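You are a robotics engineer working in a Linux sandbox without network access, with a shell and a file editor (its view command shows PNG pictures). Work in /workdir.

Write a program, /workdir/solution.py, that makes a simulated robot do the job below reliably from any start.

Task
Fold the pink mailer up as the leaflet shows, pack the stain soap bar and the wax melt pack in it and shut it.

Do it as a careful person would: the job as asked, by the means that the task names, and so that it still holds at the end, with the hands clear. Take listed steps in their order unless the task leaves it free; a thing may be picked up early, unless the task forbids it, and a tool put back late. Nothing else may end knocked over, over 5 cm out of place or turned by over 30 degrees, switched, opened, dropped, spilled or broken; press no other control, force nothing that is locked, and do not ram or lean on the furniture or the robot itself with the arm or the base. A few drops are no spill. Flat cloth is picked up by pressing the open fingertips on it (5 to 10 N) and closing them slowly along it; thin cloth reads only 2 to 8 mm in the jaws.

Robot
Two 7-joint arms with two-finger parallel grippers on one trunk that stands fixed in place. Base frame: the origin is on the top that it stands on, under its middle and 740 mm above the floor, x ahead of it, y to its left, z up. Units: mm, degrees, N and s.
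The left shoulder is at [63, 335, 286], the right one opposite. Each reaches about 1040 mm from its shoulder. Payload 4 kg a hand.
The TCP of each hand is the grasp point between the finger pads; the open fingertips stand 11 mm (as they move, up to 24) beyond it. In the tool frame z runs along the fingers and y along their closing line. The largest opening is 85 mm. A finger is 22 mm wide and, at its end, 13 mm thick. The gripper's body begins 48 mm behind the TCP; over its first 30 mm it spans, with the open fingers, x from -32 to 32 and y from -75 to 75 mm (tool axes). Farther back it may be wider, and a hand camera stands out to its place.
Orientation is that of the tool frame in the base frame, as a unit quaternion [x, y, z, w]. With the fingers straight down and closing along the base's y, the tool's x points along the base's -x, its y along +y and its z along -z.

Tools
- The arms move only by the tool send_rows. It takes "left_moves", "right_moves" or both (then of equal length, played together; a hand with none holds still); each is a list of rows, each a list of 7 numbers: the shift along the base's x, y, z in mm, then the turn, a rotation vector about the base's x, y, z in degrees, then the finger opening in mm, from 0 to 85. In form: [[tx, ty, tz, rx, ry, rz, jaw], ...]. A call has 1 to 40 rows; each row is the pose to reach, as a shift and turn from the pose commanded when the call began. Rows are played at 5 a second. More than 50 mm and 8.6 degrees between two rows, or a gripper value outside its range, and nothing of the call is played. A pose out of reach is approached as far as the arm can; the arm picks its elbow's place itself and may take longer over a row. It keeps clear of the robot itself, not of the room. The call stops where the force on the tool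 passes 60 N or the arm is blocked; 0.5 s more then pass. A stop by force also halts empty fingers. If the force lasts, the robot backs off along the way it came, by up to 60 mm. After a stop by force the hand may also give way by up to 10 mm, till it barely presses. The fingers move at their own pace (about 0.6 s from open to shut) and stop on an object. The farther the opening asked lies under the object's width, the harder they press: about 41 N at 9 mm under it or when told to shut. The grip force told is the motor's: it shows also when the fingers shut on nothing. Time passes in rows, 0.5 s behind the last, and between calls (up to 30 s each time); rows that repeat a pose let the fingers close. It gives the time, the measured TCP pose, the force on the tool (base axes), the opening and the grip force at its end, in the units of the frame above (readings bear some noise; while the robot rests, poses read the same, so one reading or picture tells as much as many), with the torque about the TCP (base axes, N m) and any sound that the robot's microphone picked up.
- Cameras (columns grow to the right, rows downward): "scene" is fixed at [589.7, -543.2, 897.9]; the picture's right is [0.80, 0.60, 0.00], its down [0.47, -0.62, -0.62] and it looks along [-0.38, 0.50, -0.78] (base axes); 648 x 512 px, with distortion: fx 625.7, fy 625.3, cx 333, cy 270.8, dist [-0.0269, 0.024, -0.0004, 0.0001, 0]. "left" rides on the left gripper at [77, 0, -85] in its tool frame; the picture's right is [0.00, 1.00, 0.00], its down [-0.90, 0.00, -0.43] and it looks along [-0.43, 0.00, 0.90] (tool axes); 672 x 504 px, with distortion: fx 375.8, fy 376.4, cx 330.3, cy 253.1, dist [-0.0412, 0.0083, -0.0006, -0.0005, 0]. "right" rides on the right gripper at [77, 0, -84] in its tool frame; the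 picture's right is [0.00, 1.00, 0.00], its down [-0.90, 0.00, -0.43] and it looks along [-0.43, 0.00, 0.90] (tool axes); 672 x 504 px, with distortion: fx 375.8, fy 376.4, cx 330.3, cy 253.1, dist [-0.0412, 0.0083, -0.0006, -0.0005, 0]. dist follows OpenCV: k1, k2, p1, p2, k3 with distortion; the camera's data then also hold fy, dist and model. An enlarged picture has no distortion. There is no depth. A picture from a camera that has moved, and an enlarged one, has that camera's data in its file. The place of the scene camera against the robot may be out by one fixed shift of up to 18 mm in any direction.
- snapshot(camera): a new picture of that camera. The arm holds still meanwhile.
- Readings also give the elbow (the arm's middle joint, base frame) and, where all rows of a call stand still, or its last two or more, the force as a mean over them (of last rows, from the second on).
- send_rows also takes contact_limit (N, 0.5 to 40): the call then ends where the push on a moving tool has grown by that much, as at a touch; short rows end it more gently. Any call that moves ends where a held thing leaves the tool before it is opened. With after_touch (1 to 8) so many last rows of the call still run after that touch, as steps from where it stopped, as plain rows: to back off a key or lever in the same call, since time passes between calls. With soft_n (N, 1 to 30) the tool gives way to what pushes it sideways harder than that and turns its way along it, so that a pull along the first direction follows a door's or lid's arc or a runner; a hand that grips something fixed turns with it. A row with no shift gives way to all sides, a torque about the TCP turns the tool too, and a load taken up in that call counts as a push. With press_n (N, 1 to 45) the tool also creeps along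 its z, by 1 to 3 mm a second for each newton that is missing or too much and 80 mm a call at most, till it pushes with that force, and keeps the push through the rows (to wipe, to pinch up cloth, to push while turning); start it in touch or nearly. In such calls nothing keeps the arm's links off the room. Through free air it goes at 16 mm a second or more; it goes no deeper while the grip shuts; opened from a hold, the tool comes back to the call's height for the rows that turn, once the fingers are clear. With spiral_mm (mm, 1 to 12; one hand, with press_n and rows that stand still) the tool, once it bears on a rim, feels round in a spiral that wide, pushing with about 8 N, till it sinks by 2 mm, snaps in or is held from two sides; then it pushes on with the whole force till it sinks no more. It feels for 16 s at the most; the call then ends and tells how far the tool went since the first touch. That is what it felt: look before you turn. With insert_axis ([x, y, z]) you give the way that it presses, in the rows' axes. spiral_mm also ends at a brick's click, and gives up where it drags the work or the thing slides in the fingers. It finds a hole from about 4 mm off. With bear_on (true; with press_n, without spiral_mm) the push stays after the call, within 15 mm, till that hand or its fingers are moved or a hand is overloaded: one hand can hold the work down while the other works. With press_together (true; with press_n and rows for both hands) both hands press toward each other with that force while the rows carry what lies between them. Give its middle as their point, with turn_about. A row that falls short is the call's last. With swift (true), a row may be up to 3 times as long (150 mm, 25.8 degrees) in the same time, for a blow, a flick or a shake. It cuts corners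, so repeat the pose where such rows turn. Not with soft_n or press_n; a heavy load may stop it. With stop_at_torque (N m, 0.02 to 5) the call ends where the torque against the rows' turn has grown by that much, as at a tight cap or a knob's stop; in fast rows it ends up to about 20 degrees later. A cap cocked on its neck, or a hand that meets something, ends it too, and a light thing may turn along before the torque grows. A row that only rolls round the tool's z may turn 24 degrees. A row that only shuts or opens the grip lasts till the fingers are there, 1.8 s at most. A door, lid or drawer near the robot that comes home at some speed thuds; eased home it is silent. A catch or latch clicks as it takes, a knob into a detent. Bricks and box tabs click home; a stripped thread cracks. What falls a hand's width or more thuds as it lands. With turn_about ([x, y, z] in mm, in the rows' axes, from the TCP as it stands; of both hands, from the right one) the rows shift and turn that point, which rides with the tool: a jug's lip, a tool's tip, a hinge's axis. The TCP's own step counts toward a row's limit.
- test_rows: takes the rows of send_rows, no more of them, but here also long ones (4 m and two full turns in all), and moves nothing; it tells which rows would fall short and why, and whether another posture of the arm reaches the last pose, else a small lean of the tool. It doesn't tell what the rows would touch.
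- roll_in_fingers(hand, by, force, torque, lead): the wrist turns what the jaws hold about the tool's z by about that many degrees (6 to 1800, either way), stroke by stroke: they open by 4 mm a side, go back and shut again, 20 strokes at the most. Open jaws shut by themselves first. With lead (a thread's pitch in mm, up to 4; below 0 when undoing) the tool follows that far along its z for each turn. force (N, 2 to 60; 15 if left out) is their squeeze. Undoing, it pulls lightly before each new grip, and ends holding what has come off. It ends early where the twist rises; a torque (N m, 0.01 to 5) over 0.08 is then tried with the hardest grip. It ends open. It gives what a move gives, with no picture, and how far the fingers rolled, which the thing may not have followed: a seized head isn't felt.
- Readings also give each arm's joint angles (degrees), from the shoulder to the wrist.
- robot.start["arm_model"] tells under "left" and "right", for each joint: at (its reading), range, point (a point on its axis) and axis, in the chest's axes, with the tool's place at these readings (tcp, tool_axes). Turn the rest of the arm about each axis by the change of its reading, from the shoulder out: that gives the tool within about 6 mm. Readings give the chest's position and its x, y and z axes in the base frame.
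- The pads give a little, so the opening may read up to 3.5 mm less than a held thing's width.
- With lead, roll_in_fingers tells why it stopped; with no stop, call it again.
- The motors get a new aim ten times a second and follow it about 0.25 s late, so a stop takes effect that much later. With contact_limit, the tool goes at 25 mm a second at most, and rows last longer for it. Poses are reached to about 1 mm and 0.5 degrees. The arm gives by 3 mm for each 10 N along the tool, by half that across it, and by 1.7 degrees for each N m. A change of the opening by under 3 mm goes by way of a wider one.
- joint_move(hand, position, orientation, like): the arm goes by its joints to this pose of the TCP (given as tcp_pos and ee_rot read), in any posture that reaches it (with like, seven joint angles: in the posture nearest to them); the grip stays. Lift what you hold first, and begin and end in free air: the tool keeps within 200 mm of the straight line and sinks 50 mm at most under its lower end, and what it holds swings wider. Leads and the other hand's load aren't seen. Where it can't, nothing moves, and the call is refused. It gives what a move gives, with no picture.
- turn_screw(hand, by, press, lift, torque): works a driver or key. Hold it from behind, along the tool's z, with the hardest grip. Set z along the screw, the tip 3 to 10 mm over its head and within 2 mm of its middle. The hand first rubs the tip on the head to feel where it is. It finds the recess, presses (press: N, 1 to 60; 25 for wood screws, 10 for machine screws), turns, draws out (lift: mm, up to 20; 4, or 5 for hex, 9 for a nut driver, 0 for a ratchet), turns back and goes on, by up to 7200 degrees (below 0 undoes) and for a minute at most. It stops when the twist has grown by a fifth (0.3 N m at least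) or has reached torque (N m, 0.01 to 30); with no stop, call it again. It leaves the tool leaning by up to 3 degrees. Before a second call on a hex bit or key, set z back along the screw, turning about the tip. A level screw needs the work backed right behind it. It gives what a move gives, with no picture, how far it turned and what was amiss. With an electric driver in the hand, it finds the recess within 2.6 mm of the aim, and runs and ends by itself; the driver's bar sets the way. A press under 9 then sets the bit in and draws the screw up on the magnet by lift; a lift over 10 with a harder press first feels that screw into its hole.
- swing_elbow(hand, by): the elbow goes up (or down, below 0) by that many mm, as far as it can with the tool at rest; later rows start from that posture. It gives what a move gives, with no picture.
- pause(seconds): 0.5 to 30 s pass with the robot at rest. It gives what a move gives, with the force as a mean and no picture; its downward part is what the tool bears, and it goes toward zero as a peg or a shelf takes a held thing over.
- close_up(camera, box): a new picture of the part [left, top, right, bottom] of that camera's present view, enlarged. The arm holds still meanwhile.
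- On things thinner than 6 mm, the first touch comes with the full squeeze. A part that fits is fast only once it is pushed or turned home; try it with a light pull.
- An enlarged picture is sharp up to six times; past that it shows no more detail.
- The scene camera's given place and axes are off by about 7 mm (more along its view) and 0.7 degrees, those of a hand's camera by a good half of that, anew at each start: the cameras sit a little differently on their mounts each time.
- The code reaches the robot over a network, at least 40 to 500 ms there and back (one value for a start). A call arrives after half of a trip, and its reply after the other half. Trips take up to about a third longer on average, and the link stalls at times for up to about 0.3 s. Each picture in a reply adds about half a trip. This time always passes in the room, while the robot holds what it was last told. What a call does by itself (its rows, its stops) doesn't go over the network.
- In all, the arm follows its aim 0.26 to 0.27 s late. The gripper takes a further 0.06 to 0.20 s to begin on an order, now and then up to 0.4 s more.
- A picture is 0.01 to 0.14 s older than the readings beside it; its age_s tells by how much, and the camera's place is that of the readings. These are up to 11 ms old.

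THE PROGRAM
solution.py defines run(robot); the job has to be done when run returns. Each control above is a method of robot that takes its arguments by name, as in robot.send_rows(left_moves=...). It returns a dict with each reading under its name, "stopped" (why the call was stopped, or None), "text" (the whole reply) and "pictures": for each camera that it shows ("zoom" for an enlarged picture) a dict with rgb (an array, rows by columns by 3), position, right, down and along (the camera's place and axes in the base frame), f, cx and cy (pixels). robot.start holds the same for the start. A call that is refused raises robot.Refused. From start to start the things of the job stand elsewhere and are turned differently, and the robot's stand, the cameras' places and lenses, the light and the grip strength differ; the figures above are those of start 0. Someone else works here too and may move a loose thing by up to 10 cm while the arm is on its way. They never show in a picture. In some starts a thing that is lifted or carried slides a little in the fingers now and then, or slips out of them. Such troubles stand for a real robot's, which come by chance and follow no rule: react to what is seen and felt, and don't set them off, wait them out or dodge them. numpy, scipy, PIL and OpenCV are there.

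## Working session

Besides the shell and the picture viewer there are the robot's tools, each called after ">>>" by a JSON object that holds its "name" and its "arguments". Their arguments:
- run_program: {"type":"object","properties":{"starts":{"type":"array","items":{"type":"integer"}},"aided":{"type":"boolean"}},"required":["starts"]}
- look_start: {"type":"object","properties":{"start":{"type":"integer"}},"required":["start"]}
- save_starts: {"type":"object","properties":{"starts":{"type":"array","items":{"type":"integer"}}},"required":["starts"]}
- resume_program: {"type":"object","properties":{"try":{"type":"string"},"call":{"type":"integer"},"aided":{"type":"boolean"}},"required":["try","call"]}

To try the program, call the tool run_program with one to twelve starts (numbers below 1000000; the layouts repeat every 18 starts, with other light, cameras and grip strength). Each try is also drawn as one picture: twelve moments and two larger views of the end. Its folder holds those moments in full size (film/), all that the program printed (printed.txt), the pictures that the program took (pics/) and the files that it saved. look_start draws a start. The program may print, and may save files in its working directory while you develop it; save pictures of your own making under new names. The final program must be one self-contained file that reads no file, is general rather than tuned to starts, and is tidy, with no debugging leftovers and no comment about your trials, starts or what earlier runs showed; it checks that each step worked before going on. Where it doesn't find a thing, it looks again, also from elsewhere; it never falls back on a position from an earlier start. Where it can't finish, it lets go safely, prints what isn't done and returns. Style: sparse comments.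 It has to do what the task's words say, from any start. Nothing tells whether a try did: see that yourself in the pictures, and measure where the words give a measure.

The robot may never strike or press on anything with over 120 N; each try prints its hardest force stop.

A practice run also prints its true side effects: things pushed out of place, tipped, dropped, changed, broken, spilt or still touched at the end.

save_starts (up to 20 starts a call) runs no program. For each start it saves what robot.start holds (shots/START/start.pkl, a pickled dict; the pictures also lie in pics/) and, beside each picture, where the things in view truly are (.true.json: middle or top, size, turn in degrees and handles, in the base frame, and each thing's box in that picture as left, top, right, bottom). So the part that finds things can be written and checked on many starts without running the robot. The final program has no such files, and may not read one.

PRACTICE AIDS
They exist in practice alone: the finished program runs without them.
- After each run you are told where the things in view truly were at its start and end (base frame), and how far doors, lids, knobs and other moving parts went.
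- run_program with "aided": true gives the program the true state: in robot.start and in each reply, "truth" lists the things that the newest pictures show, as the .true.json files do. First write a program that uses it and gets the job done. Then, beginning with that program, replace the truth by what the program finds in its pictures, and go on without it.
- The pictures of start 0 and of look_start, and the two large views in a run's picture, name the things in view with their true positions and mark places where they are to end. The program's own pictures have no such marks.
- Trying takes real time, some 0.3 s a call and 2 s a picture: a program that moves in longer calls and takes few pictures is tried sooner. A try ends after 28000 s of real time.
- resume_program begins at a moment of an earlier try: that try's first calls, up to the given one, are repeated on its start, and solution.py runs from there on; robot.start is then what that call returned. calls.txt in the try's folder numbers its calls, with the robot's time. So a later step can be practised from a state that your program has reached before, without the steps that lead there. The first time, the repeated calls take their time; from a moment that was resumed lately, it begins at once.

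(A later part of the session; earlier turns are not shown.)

View /workdir/pics/m.png

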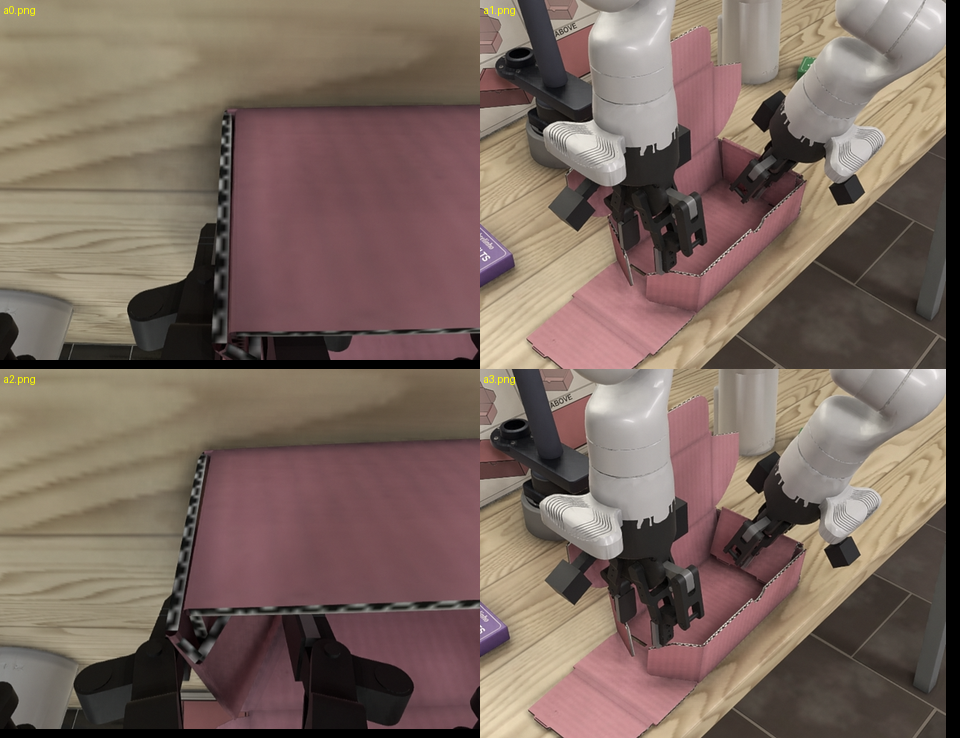

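```bash
cd /workdir && ls && cat dev/core.py
```

```text
__pycache__
dev
last.sh
mk.sh
pics
rl.sh
runs
shots
solution.py
start0
import re

import cv2
import numpy as np
from scipy.spatial.transform import Rotation

HANDS = ("left", "right")
OTHER = {"left": "right", "right": "left"}
SIGN = {"left": 1, "right": -1}
SHOULDER = {h: np.array([62.0, 332.0 * SIGN[h], 286.0]) for h in HANDS}
UPPER_ARM, FOREARM, HAND = 420.8, 314.4, 309.5
DOWN = np.diag([1.0, -1.0, -1.0])
UP = np.array([0.0, 0.0, 1.0])


class Failed(Exception):
    pass


def wrap(a):
    return (a + 180.0) % 360.0 - 180.0


def cos(a):
    return np.cos(np.radians(a))


def sin(a):
    return np.sin(np.radians(a))


def bearing(v):
    return np.degrees(np.arctan2(v[1], v[0]))


def turn(vector):
    return Rotation.from_rotvec(vector, degrees=True).as_matrix()


def turn_of(matrix):
    return Rotation.from_matrix(matrix).as_rotvec(degrees=True)


def rotz(a):
    return turn([0, 0, a])


def tip_depth(jaw):
    """How far the fingertips stand beyond the TCP at this opening."""
    return 11 + 0.942 * (np.sqrt(57.15 ** 2 - (jaw / 2 - 5) ** 2) - 43.13)


def orient(heading, lean=(0, 0)):
    """A hand pointing down, its camera toward heading, its wrist leaning by lean (degrees along x and y)."""
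    return turn([-lean[1], lean[0], 0]) @ rotz(heading) @ DOWN


def heading_and_lean(R):
    up = -R[:, 2]
    lean = up[:2] * np.degrees(np.arccos(np.clip(up[2], -1, 1))) / max(np.hypot(*up[:2]), 1e-9)
    return -bearing(orient(0, lean).T @ R[:, 0]), lean


def wrist(hand, p, R):
    return p - HAND * R[:, 2] - SHOULDER[hand]


def posture(hand, p, R):
    """The joint angles of this pose with the elbow straight up."""
    w = wrist(hand, p, R)
    d, azimuth = np.linalg.norm(w), bearing(w)

    def corner(a, b, c):
        return np.degrees(np.arccos(np.clip((a * a + b * b - c * c) / (2 * a * b), -1, 1)))

    q2 = 90 - bearing([np.hypot(*w[:2]), w[2]]) - corner(UPPER_ARM, d, FOREARM)
    q4 = 180 - corner(UPPER_ARM, FOREARM, d)
    q5, q6, q7 = Rotation.from_matrix((rotz(azimuth) @ turn([0, q2 + q4, 0])).T @ R).as_euler("ZYZ", degrees=True)
    if abs(q5) > 90:
        q5, q6, q7 = wrap(q5 + 180), -q6, q7 + 180
    s = SIGN[hand]
    return np.array([-s * azimuth, q2, 0, q4, s * q5, q6, s * wrap(q7 + 180)])


class Frame:
    """A place on the table; for the mailer u runs along its floor and v toward its lid."""

    def __init__(self, x, y, yaw):
        self.origin, self.yaw, self.axes = np.array([x, y, 0.0]), yaw, rotz(yaw)

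    def world(self, points):
        return np.asarray(points, float) @ self.axes.T + self.origin

    def local(self, points):
        return (np.asarray(points, float) - self.origin) @ self.axes

    def tip(self, point, heading, lean=(0, 0), jaw=0, shift=(0, 0)):
        """The pose that puts the fingertips' middle, or the spot shift (along u, v) from it, at this point."""
        R = self.axes @ orient(heading, lean)
        spot = self.axes @ turn([-lean[1], lean[0], 0]) @ [shift[0], shift[1], -tip_depth(jaw)]
        return self.world(point) - spot, R, jaw


TABLE = Frame(0, 0, 0)


def raised(pose, by):
    return pose[0] + by * UP, pose[1], pose[2]


class Arms:
    """Moves of the two hands through poses (position, rotation, opening)."""

    def __init__(self, robot):
        self.robot, self.state = robot, robot.start
        self.aim = {h: (*self.pose(h), float(np.clip(round(self.width(h)), 0, 85))) for h in HANDS}

    def call(self, name, **args):
        reply = getattr(self.robot, name)(**args)
        if "left_tcp_pos" in reply:
            self.state = reply
        return reply

    def pose(self, hand):
        return np.array(self.state[hand + "_tcp_pos"], float), Rotation.from_quat(self.state[hand + "_ee_rot"]).as_matrix()

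    def width(self, hand):
        return self.state[hand + "_grip_width"]

    def force(self, hand):
        return np.array(self.state.get(hand + "_mean force", self.state[hand + "_wrist_force"]), float)

    def rows(self, hand, poses, step):
        rows, (p0, R0, _) = [], self.aim[hand]
        for p1, R1, jaw in poses:
            twist = turn_of(R1 @ R0.T)
            n = int(np.ceil(max(np.linalg.norm(p1 - p0) / step, np.linalg.norm(twist) / 8.4, 1) - 1e-6))
            rows += [(p0 + (p1 - p0) * k / n, turn(twist * k / n) @ R0, jaw) for k in range(1, n + 1)]
            p0, R0 = p1, R1
        return rows

    def relative(self, hand, rows):
        p0, R0, _ = self.aim[hand]
        return [[*map(float, p - p0), *map(float, turn_of(R @ R0.T)), float(jaw)] for p, R, jaw in rows]

    def go(self, paths, step=25.0, rest=0, carrying=False, **options):
        """Plays the paths (hand: poses); gives why they were cut short, or None."""
        rows = {h: self.rows(h, poses, step) for h, poses in paths.items()}
        count = max(map(len, rows.values())) + rest
        rows = {h: r + r[-1:] * (count - len(r)) for h, r in rows.items()}
        first = restarts = 0
        while first < count:
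            part = {h: r[first:first + 40] for h, r in rows.items()}
            reply = self.call("send_rows", **{h + "_moves": self.relative(h, r) for h, r in part.items()}, **options)
            trouble = reply["stopped"] or ("out of reach" if "out of reach" in reply["text"] else None)
            for h, r in part.items():
                self.aim[h] = (*self.pose(h), r[-1][2]) if trouble or "press_n" in options else r[-1]
            row = re.search(r"stopped in row (\d+)", reply["text"])
            if trouble and row and "left the tool" in reply["text"] and not carrying and restarts < 6:
                left = {h: r[first + int(row[1]) - 1:] for h, r in rows.items()}
                rows = {h: self.rows(h, r, step + 1) for h, r in left.items()}
                first, restarts, count = 0, restarts + 1, max(map(len, rows.values()))
                rows = {h: r + r[-1:] * (count - len(r)) for h, r in rows.items()}
            elif trouble:
                return trouble
            else:
                first += 40
        return None

    def move(self, hand, *poses, **options):
        return self.go({hand: poses}, **options)

    def grip(self, hand, jaw):
        self.move(hand, (*self.aim[hand][:2], jaw), rest=1)
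        return self.width(hand)

    def route(self, hand, goal, height):
        """Up to this height, across with the wrist rolling the way its range allows, and down."""
        (p0, R0, jaw0), (p1, R1, jaw1) = self.aim[hand], goal
        (a0, lean0), (a1, lean1) = heading_and_lean(R0), heading_and_lean(R1)
        q = self.state[hand + "_joint angles"]
        expected = bearing(wrist(hand, p0, R0)) - SIGN[hand] * (q[6] + q[4] * cos(q[5]))
        a0 = expected + wrap(a0 - expected)
        outward = bearing(wrist(hand, p1, R1))
        a1 = outward + wrap(a1 - outward)
        top0, top1 = (p + max(0, height - p[2]) * UP for p in (p0, p1))
        n = int(np.ceil(max(np.linalg.norm(top1 - top0) / 45, (abs(a1 - a0) + np.linalg.norm(lean1 - lean0)) / 8.2, 1)))
        across = [(top0 + (top1 - top0) * t, orient(a0 + (a1 - a0) * t, lean0 + (lean1 - lean0) * t), jaw1)
                  for t in np.linspace(0, 1, n + 1)[1:]]
        return [(top0, R0, jaw0)] + across + [goal]

    def travel(self, goals, height):
        for _ in range(3):
            trouble = self.go({h: self.route(h, goal, height) for h, goal in goals.items()}, step=46)
            if not trouble:
                return
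        raise Failed(f"a hand could not get to its place ({trouble})")

    def bear(self, hand, pose, force=25):
        """Comes down on the card at this pose and keeps pressing."""
        self.move(hand, raised(pose, -force / 4), step=7)
        self.move(hand, self.aim[hand], rest=2, press_n=force, bear_on=True)

    def lift(self, hand, by=30):
        """Draws the hand back along its fingers and takes its aim from where it then rests."""
        p, R, jaw = self.aim[hand]
        self.move(hand, (p - by * R[:, 2], R, jaw), step=15, rest=1)
        self.aim[hand] = (*self.pose(hand), jaw)
```

```bash
cd /workdir && cat dev/ops.py && cat dev/dbg.py && cat dev/e21.py && cat dev/e23.py && cat mk.sh rl.sh last.sh
```

```text
HAND_OF = {1: "left", -1: "right"}

def carry(g, h, F, G, dyaw):
    p, R, jaw = g.aim[h]; pl, Rl = F.local(p), F.axes.T @ R
    n = int(np.ceil(max(abs(dyaw) / 5, np.linalg.norm(G.origin - F.origin) / 15)))
    path = []
    for t in np.linspace(0, 1, n + 1)[1:]:
        K = Frame(*(F.origin + (G.origin - F.origin) * t)[:2], F.yaw + dyaw * t)
        path.append((K.world(pl), K.axes @ Rl, jaw))
    g.move(h, *path, step=40)

def lift_edge(g, h, tip, length, overlap, height):
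    """tip(d, z): pose with the finger's front face d out from the crease"""
    g.travel({h: raised(tip(length + 8, 0), 14)}, height)
    g.move(h, tip(length + 8, -2), step=6)
    g.move(h, tip(length - overlap, -2), step=6)
    arc = [(3, 1), (12, 1), (22, 1), (32, .85), (44, .7), (56, .5), (68, .2)]
    g.move(h, *[tip((length - overlap * k) * cos(a), (length - overlap * k) * sin(a)) for a, k in arc], step=14)
    g.move(h, tip(length + 6, length), tip(length + 4, 14))

def mirrored(F, s, rows):
    return [F.tip([s * r[0], r[1], r[2]], r[3] if s > 0 else 180 - r[3], (s * r[4], r[5]), r[6] if len(r) > 6 else 0) for r in rows]

FRONT=[(150,-100,60,-90,10,-24),(142,-92,14,-90,12,-26),(140,-60,14,-90,20,-24),(130,-36,14,-90,25,-17),(110,-20,14,-95,24,-10),(90,-17,13,-115,14,-4),(75,-22,13,-130,5,4)]
BACK=[(185,60,50,0,34,-24),(168,90,16,0,35,-24),(148,86,16,0,35,-24),(148,52,15,-15,30,-22),(130,33,15,-65,27,-22),(109,20,15,-90,24,-21),(89,17,14,-90,10,-21),(76,20,13,-90,2,-22)]

def hold_strip(g, F, s):
    pose, = mirrored(F, s, [(182, 0, 3, -90, 10, 0)])
    g.travel({HAND_OF[s]: raised(pose, 12)}, 100)
    g.bear(HAND_OF[s], pose, 38)

def fold_ears(g, F, s):
    h = HAND_OF[s]
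    g.travel({h: mirrored(F, s, [(200, -20, 90, 0, 30, -24)])[0]}, 90)
    g.move(h, *mirrored(F, s, BACK[:3]))
    g.move(h, *mirrored(F, s, BACK[3:]), step=12)
    g.status()
    g.move(h, *mirrored(F, s, [(66, -8, 14, -90, 2, -16)]), step=7)
    g.move(h, *mirrored(F, s, [(66, -12, 85, -90, 2, -16), FRONT[0][:2] + (85,) + FRONT[0][3:], FRONT[1]]))
    g.move(h, *mirrored(F, s, FRONT[2:]), step=12)
    g.status()
    g.move(h, *mirrored(F, s, [(68, 6, 14, -110, 4, -12)]), step=7)
    g.move(h, *mirrored(F, s, [(68, -8, 85, -90, 4, -16), (150, -30, 90, -90, 10, -10)]))

def hold_floor(g, F, s):
    pose, = mirrored(F, s, [(45, -2, 3, -90, 12, -8)])
    g.travel({HAND_OF[s]: raised(pose, 12)}, 100)
    g.bear(HAND_OF[s], pose, 35)

def clamp_walls(g, F, s):
    h = HAND_OF[s]
    P = lambda z, jaw: mirrored(F, s, [(107, 0, z, 0, 0, 0, jaw)])[0]
    g.move(h, raised(g.aim[h], 70))
    g.move(h, *mirrored(F, s, [(107, -35, 95, -90, 0, -10)]))
    g.travel({h: mirrored(F, s, [(107, -35, 85, 0, 0, 0, 85)])[0]}, 85)
    g.move(h, P(78, 85))
    g.move(h, P(64, 85), step=5)
    g.move(h, *[P(z, jaw) for z, jaw in ((63.5, 80), (63, 75), (62.3, 70), (61.5, 65), (60.5, 60), (59.5, 55), (58.5, 50), (57.5, 46))], rest=1)

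def lid_back(g, F, s):
    h = HAND_OF[s]
    g.travel({h: mirrored(F, s, [(60, 0, 150, -90, 5, -25)])[0]}, 150)
    g.move(h, *mirrored(F, s, [(60, 85, 150, -90, 5, -25)]), step=15)
    g.status()
    g.move(h, *mirrored(F, s, [(60, 0, 150, -90, 5, -25)]))

def raise_side(g, F, s):
    h = HAND_OF[s]
    E = lambda u, z: F.tip([s * u, 0, z], 90 - 90 * s, (0, -3), 0, (-11 * s, 0))
    Q = lambda u, z, jaw: F.tip([s * u, 0, z], -90, (0, 0), jaw)
    lift_edge(g, h, lambda d, z: E(168 + d, z), 60, 6, 100)
    g.move(h, E(218, 18), E(207, 30), E(196, 34), E(186, 31), E(172, 28), E(162, 26), step=10)
    if g.show("a1") and g.angles().get("ri" if s > 0 else "li", 90) < 70: raise Failed("side")
    g.move(h, E(215, 40), E(215, 90))
    g.travel({h: Q(182, 12, 70)}, 80)
    g.move(h, *[Q(168 + 14 * j / 70, 6 + 6 * j / 70, j) for j in (58, 46, 34, 22, 12, 6, 0)], rest=2)
    g.move(h, *[Q(98 + 70 * cos(a), 6 + 70 * sin(a), 0) for a in (10, 20, 30, 45, 60, 75, 90)], step=10)

def crease_top(g, F, s):
    h = HAND_OF[s]
    Q = lambda u, z, jaw: F.tip([s * u, 0, z], -90, (0, 0), jaw)
    g.grip(h, 10)
    g.move(h, Q(98, 65, 10), step=5); g.grip(h, 0)
    g.move(h, *[Q(99 + 63 * cos(a), 2 + 63 * sin(a), 0) for a in (80, 70, 60, 45, 30, 20, 10, 4)], step=8)
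    g.status()
    g.move(h, *[Q(99 + 63 * cos(a), 2 + 63 * sin(a), 0) for a in (20, 35, 50)], step=10)

def roll_side(g, F, s):
    h = HAND_OF[s]
    Q = lambda u, z, jaw: F.tip([s * u, 0, z], -90, (0, 0), jaw)
    g.grip(h, 25)
    g.move(h, Q(138, 135, 25))
    g.move(h, Q(225, 135, 60), Q(215, 85, 60), Q(158, 85, 60))
    g.move(h, Q(128, 81, 60))
    g.move(h, Q(91, 75, 55))
    g.move(h, Q(79, 60, 50))
    g.show("a1")
    for u, z, jaw in ((79, 50, 46), (80, 41, 42), (83, 35, 36), (87, 32, 28), (91, 31, 20), (94, 30, 14), (95, 30, 8)):
        g.move(h, Q(u, z, jaw), step=6, rest=1)
        g.snap("scene"); g.status()
        if g.force(h)[2] > 20: break
import pickle
from PIL import Image


def project(pic, P):
    d = np.asarray(P, float) - pic["position"]
    z = d @ pic["along"]; x = d @ pic["right"] / z; y = d @ pic["down"] / z
    k = pic.get("dist")
    if k is not None:
        r2 = x * x + y * y; g = 1 + k[0] * r2 + k[1] * r2 * r2 + k[4] * r2 ** 3
        x, y = x * g + 2 * k[2] * x * y + k[3] * (r2 + 2 * x * x), y * g + k[2] * (r2 + 2 * y * y) + 2 * k[3] * x * y
    return np.stack([pic["f"] * x + pic["cx"], pic.get("fy", pic["f"]) * y + pic["cy"]], -1)


SHORT = {"front wall": "F", "back wall": "B", "left front ear": "lfe", "right front ear": "rfe", "left back ear": "lbe", "right back ear": "rbe",
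         "left outer wall": "lo", "right outer wall": "ro", "left wall top": "lt", "right wall top": "rt", "left inner wall": "li", "right inner wall": "ri",
         "left lid wing": "lw", "right lid wing": "rw", "lid": "L", "tuck flap": "T"}


class Dbg(Arms):
    def __init__(s, robot):
        s.log = open("log.txt", "w"); s.calls = 0; s.truth = robot.start.get("truth"); s.scene = robot.start["pictures"].get("scene") if "pictures" in robot.start else None
        s.last = {}; s.F = None
        super().__init__(robot)
    def say(s, *a):
        print(*a, file=s.log); s.log.flush()
    def call(s, name, **kw):
        r = super().call(name, **kw)
        if name != "test_rows": s.calls += 1
        if "truth" in r: s.truth = r["truth"]
        s.reply = r
        return r
    def go(s, paths, **kw):
        t = super().go(paths, **kw); r = s.state
        F = s.frame() if s.truth else TABLE
        for h, p in paths.items():
            pos, R = s.pose(h); tip = F.local(pos + R[:, 2] * tip_depth(min(85, s.width(h))))
            s.say(f"#{s.calls} t{r['clock']:.0f} {h[0]} tip{tip.round().astype(int).tolist()} e{((pos - p[-1][0]) @ F.axes).round(1).tolist()} F{(s.force(h) @ F.axes).round(1).tolist()} w{r[h+'_grip_width']} q{[round(a) for a in r[h+'_joint angles']]}".replace(", ", ","), s.changes())
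        extra = [l[:170] for l in r["text"].split("\n") if not l.startswith(("left_", "right_", "clock", "chest", "stops so far")) and "joints allow" not in l and l.strip()]
        if extra: s.say("   ", extra)
        return t
    def angles(s):
        return {SHORT.get(t["name"][12:], t["name"][12:]): t["now"] for t in s.truth or [] if "now" in t}
    def changes(s):
        a = s.angles(); c = {k: v for k, v in a.items() if abs(v - s.last.get(k, 0)) > 1.5}; s.last.update(c)
        return " ".join(f"{k}={v:.0f}" for k, v in c.items())
    def thing(s, name):
        return next((t for t in s.truth if t["name"] == name), None)
    def frame(s):
        t = {x["name"].replace("pink mailer ", ""): x for x in s.truth}
        if "pink mailer" not in t: return s.F or TABLE
        known = {"front wall": (0, -59), "back wall": (0, 59), "left outer wall": (-98, 0), "right outer wall": (98, 0)}
        c, yaw = np.array([*t["pink mailer"]["centre"][:2], 0.0]), t["pink mailer"]["yaw"]
        ax = [bearing(t[n]["axis"]) + d for n, d in (("back wall", 0), ("front wall", 180), ("left outer wall", -90), ("right outer wall", 90)) if n in t]
        if ax: yaw = yaw + 0.5 * np.mean(wrap(np.array(ax) - yaw))
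        cs = [c] + [np.array([*t[n]["pivot"][:2], 0]) - rotz(yaw) @ np.array([*k, 0]) for n, k in known.items() if n in t]
        s.F = Frame(*np.mean(cs, 0)[:2], yaw)
        return s.F
    def snap(s, cam, name=None, box=None):
        r = s.call("snapshot", camera=cam) if box is None else s.call("close_up", camera=cam, box=[int(b) for b in box])
        pic = r["pictures"][cam if box is None else "zoom"]
        if cam == "scene" and box is None: s.scene = pic
        if name:
            pickle.dump({"pic": pic, "truth": r.get("truth"), "r": {k: v for k, v in s.state.items() if k != "pictures"}}, open(name + ".pkl", "wb"))
            Image.fromarray(pic["rgb"]).save(name + ".png")
        return pic
    def show(s, name=None, cam="scene", half=280):
        if cam == "scene" and name:
            if s.scene is None or not s.thing("pink mailer"): s.snap("scene")
            c = s.frame().origin
            q = project(s.scene, c + [0, 0, 80]); k = s.scene["f"] / np.linalg.norm(s.scene["position"] - c) * half
            s.snap("scene", name, [max(0, q[0] - k), max(0, q[1] - k * .79), min(647, q[0] + k), min(511, q[1] + k * .79)])
        elif name: s.snap(cam, name)
        return s.status(name)
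    def status(s, name=""):
        F = s.frame()
        s.say("  ==", name, f"#{s.calls}", " ".join(f"{k}={v:.0f}" for k, v in s.angles().items() if abs(v) > 0.9), F.origin[:2].round(1), round(F.yaw, 1), "tilt", (s.thing("pink mailer") or {}).get("tilt"))
        return F
def run(robot):
    g = Dbg(robot); g.snap("scene")
    F = g.status()
    hold_floor(g, F, -1)
    g.lift("left")
    raise_side(g, F, 1)
    crease_top(g, F, 1)
    g.lift("right")
    clamp_walls(g, F, -1)
    g.show("a0"); g.show("a4", "right")
    roll_side(g, F, 1)
    g.show("a2"); g.show("a3", "left"); g.show("a5", "right")
def run(robot):
    g = Dbg(robot); g.snap("scene")
    F = g.status()
    h, s = "left", 1
    Q = lambda v, z, jaw, lean: F.tip([s * 94.6, v, z], -90, (0, -lean), jaw)
    def st(): g.snap("scene"); g.status()
    g.move(h, Q(0, 30, 13, 0), rest=1); st()
    g.move(h, Q(20, 26, 13, 27), step=6); st()
    g.grip(h, 0)
    for z in (20, 15, 10, 5, 0, -4):
        g.move(h, Q(20, z, 0, 27), step=3); st()
    g.show("a0", "left"); g.show("a1")
    g.move(h, Q(20, 24, 0, 27), step=6); st()
    g.move(h, Q(20, 24, 18, 27), rest=3); st()
    g.move(h, Q(20, 24, 40, 27), rest=3); st()
    g.show("a2", "left"); g.show("a3")
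#!/bin/bash
cd /workdir; for f in "$@"; do cat dev/$f.py; echo; echo; done > solution.py; python3 -m py_compile solution.py
#!/bin/bash
cd /workdir; D=$(./last.sh); echo $D $(tail -1 $D/calls.txt); cut -c1-${2:-170} $D/log.txt | sed 's/ q\[[^]]*\]//'; python3 dev/mont.py $D ${1:-3} 480 'a?'
#!/bin/bash
ls -d /workdir/runs/* | sort | tail -${1:-1} | head -1
```

```bash
cd /workdir && cat dev/model.py && ls dev runs | head -100
```

```text
"""Offline model: hand boxes vs card panels."""
import numpy as np
exec(open('/workdir/dev/core.py').read())
def mirror(P): return [(-u, v) for u, v in P]
def flipv(P): return [(u, -v) for u, v in P]
EAR = [(94.6, 62), (149, 62), (149, 102), (125, 116), (94.6, 117.5)]
WING = [(87.5, 124), (110, 135), (125, 151), (140, 170), (140, 211), (87.5, 229)]
PAN = {"floor": (None, None, None, [(-98, -59), (98, -59), (98, 59), (-98, 59)]),
       "F": ("floor", (0, -59), (-1, 0), [(-94.6, -59), (94.6, -59), (94.6, -121), (-94.6, -121)]),
       "B": ("floor", (0, 59), (1, 0), [(-94.6, 59), (94.6, 59), (94.6, 121), (-94.6, 121)]),
       "L": ("B", (0, 121), (1, 0), [(-87.5, 121), (87.5, 121), (87.5, 236), (-87.5, 236)]),
       "T": ("L", (0, 236), (1, 0), [(-82, 236), (82, 236), (82, 275), (76, 288), (64, 293), (-64, 293), (-76, 288), (-82, 275)])}
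for n, s in (("r", 1), ("l", -1)):
    m = (lambda P: P) if s > 0 else mirror
    PAN[n + "fe"] = ("F", (94.6 * s, 0), (0, -s), m(flipv(EAR)))
    PAN[n + "be"] = ("B", (94.6 * s, 0), (0, -s), m(EAR))
    PAN[n + "w"] = ("L", (87.5 * s, 0), (0, -s), m(WING))
    PAN[n + "o"] = ("floor", (98 * s, 0), (0, -s), m([(98, -60), (161, -60), (161, 60), (98, 60)]))
    PAN[n + "t"] = (n + "o", (161 * s, 0), (0, -s), m([(161, -58), (168, -58), (168, 58), (161, 58)]))
    PAN[n + "i"] = (n + "t", (168 * s, 0), (0, -s), m([(168, -56), (228, -53), (228, 53), (168, 56)]))
def transforms(ang):
    T = {}
    for n, (par, p, ax, _) in PAN.items():
        if par is None: T[n] = (np.eye(3), np.array([0, 0, 1.5])); continue
        R0, t0 = T[par]; R = turn(np.array([*ax, 0.0]) * ang.get(n, 0)); p = np.array([*p, 0.0])
        T[n] = (R0 @ R, R0 @ (p - R @ p) + t0)
    return T
def corners(ang):
    T = transforms(ang)
    return {n: np.c_[np.array(PAN[n][3], float), np.zeros(len(PAN[n][3]))] @ T[n][0].T + T[n][1] for n in PAN}
def poly_dist(Q, P):
    P = np.array(P, float); A, B = P, np.roll(P, -1, 0); E = B - A
    D = Q[:, None, :2] - A; t = np.clip((D * E).sum(-1) / (E * E).sum(-1), 0, 1)
    d = np.linalg.norm(D - t[..., None] * E, axis=-1).min(1)
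    cr = E[:, 0] * D[..., 1] - E[:, 1] * D[..., 0]
    d[(cr >= 0).all(1) | (cr <= 0).all(1)] = 0
    return np.hypot(d, Q[:, 2]) - 1.5
def hand_boxes(j):
    d = tip_depth(j); B = {}
    for s, n in ((1, "+"), (-1, "-")):
        B["pad" + n] = ((-11, 11), (s * j / 2, s * (j / 2 + 13)), (d - 37, d))
        B["link" + n] = ((-13.5, 13.5), (s * j / 2, s * (j / 2 + 30)), (d - 57, d - 37))
        B["inner" + n] = ((-19.5, 19.5), (s * max(0, j / 2 - 12), s * (j / 2 + 14)), (d - 62, d - 42))
        B["knuckle" + n] = ((-15, 15), (s * 52, s * 75), (-93, -36))
    B["body"] = ((-32, 32), (-45, 45), (-125, -48))
    B["plug"] = ((-65, -32), (-20, 20), (-115, -77))
    B["cube"] = ((58, 97), (-14, 14), (-108, -66))
    B["white"] = ((40, 86), (-45, 45), (-150, -123))
    return B
_c = {}
def hand_points(j, step=5):
    key = (round(j), step)
    if key not in _c:
        P, N = [], []
        for n, b in hand_boxes(j).items():
            st = step if n[:3] in ("pad", "lin") else step * 1.6
            ax = [np.linspace(lo, hi, int(abs(hi - lo) / st) + 2) for lo, hi in b]
            I = np.stack(np.meshgrid(*[np.arange(len(a)) for a in ax], indexing="ij"), -1).reshape(-1, 3)
            I = I[((I == 0) | (I == [len(a) - 1 for a in ax])).any(1)]
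            P.append(np.stack([ax[k][I[:, k]] for k in range(3)], 1)); N += [n] * len(I)
        a, z = np.meshgrid(np.arange(0, 360, 12), np.arange(-330, -110, 10))
        P.append(np.c_[46 * cos(a.ravel()), 46 * sin(a.ravel()), z.ravel()]); N += ["wrist"] * a.size
        _c[key] = np.vstack(P), np.array(N)
    return _c[key]
def clear(pose, ang, only=None, skip=()):
    """pose in the box frame -> {panel: (distance, hand part, point)}"""
    p, R, j = pose; P, N = hand_points(j); W = P @ R.T + p; out = {}
    for n, (Rn, tn) in transforms(ang).items():
        if n in skip or only and n not in only: continue
        d = poly_dist((W - tn) @ Rn, PAN[n][3]); k = d.argmin(); out[n] = (d[k], N[k], W[k])
    k = W[:, 2].argmin(); out["table"] = (W[k, 2], N[k], W[k])
    return out
def reach(hand, F, pose):
    p, R = F.world(pose[0]), F.axes @ pose[1]
    return np.linalg.norm(wrist(hand, p, R)), posture(hand, p, R)
def report(hand, F, pose, ang, lim=12):
    c = clear(pose, ang); d, q = reach(hand, F, pose)
    return f"d{d:.0f} q{q[4:].round().astype(int).tolist()} " + " ".join(f"{n}:{v[0]:.0f}{v[1]}@z{v[2][2]:.0f}" for n, v in c.items() if v[0] < lim and n not in ("floor", "ro", "rt", "ri", "lo", "lt", "li") or v[0] < 2)
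def interp(poses, step=8):
    out = [(0, poses[0])]
    for i, ((p0, R0, j0), (p1, R1, j1)) in enumerate(zip(poses, poses[1:])):
        tw = turn_of(R1 @ R0.T); n = int(max(np.linalg.norm(p1 - p0) / step, np.linalg.norm(tw) / 6, abs(j1 - j0) / 12, 1))
        out += [(i + k / n, (p0 + (p1 - p0) * k / n, turn(tw * k / n) @ R0, j0 + (j1 - j0) * k / n)) for k in range(1, n + 1)]
    return out
def children(n): return [n] + [c for k, v in PAN.items() if v[0] == n for c in children(k)]
def sim(hand, F, poses, ang, moving=None, lim=14, skip=()):
    """prints per way point the pushed angle and the least clearances since the one before"""
    ang = dict(ang); worst = {}; dmin = 999; mine = children(moving) if moving else []
    for t, pose in interp(poses):
        touch = ""
        for _ in range(60 if moving else 0):
            k, v = min(((k, v) for k, v in clear(pose, ang, only=mine).items() if k != "table"), key=lambda x: x[1][0])
            if v[0] > 0.5: break
            ang[moving] = ang.get(moving, 0) + 1.5; touch = f"{k}/{v[1]}@{v[2].round().astype(int).tolist()}"
        for k, v in clear(pose, ang, skip=mine + list(skip)).items():
            flat = k == "table" or abs(transforms(ang)[k][0][2, 2]) > .99 and transforms(ang)[k][1][2] < 5
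            if v[0] < min(worst.get(k, (lim,))[0], (2 if v[1][:3] == "pad" else 8) if flat else lim): worst[k] = v
        d, q = reach(hand, F, pose); dmin = min(dmin, d)
        if abs(t - round(t)) < 1e-6:
            print(int(round(t)), f"{ang.get(moving, 0):.0f}", touch, f"d{dmin:.0f} q{q[4:].round().astype(int).tolist()}", " ".join(f"{k}:{v[0]:.0f}{v[1]}" for k, v in worst.items()))
            worst = {}; dmin = 999
def tab(rows): return [TABLE.tip(r[:3], r[3], r[4:6], r[6] if len(r) > 6 else 0) for r in rows]
dev:
base.py
core.py
dbg.py
e1.py
e10.py
e11.py
e12.py
e13.py
e14.py
e15.py
e16.py
e17.py
e18.py
e19.py
e2.py
e20.py
e21.py
e22.py
e23.py
e3.py
e4.py
e5.py
e6.py
e7.py
e8.py
e9.py
lib.py
maps.py
model.py
mont.py
ops.py
rect.py
sc10.py

runs:
002_start1
003_start14
004_start1
005_start14
006_start14
007_start14
008_start14
009_start10
009_start15
009_start17
009_start2
009_start3
009_start5
010_start14
011_start10
012_start10
013_start11
014_start10
015_start10
016_start10
017_start10
018_start10
019_start10
020_start10
021_start10
022_start10
023_start10
024_start10
025_start10
026_start10
027_start10
028_start10
029_start10
030_start10
031_start10
032_start10
033_start10
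034_start10
035_start10
036_start10
037_start10
038_start10
039_start10
040_start10
```

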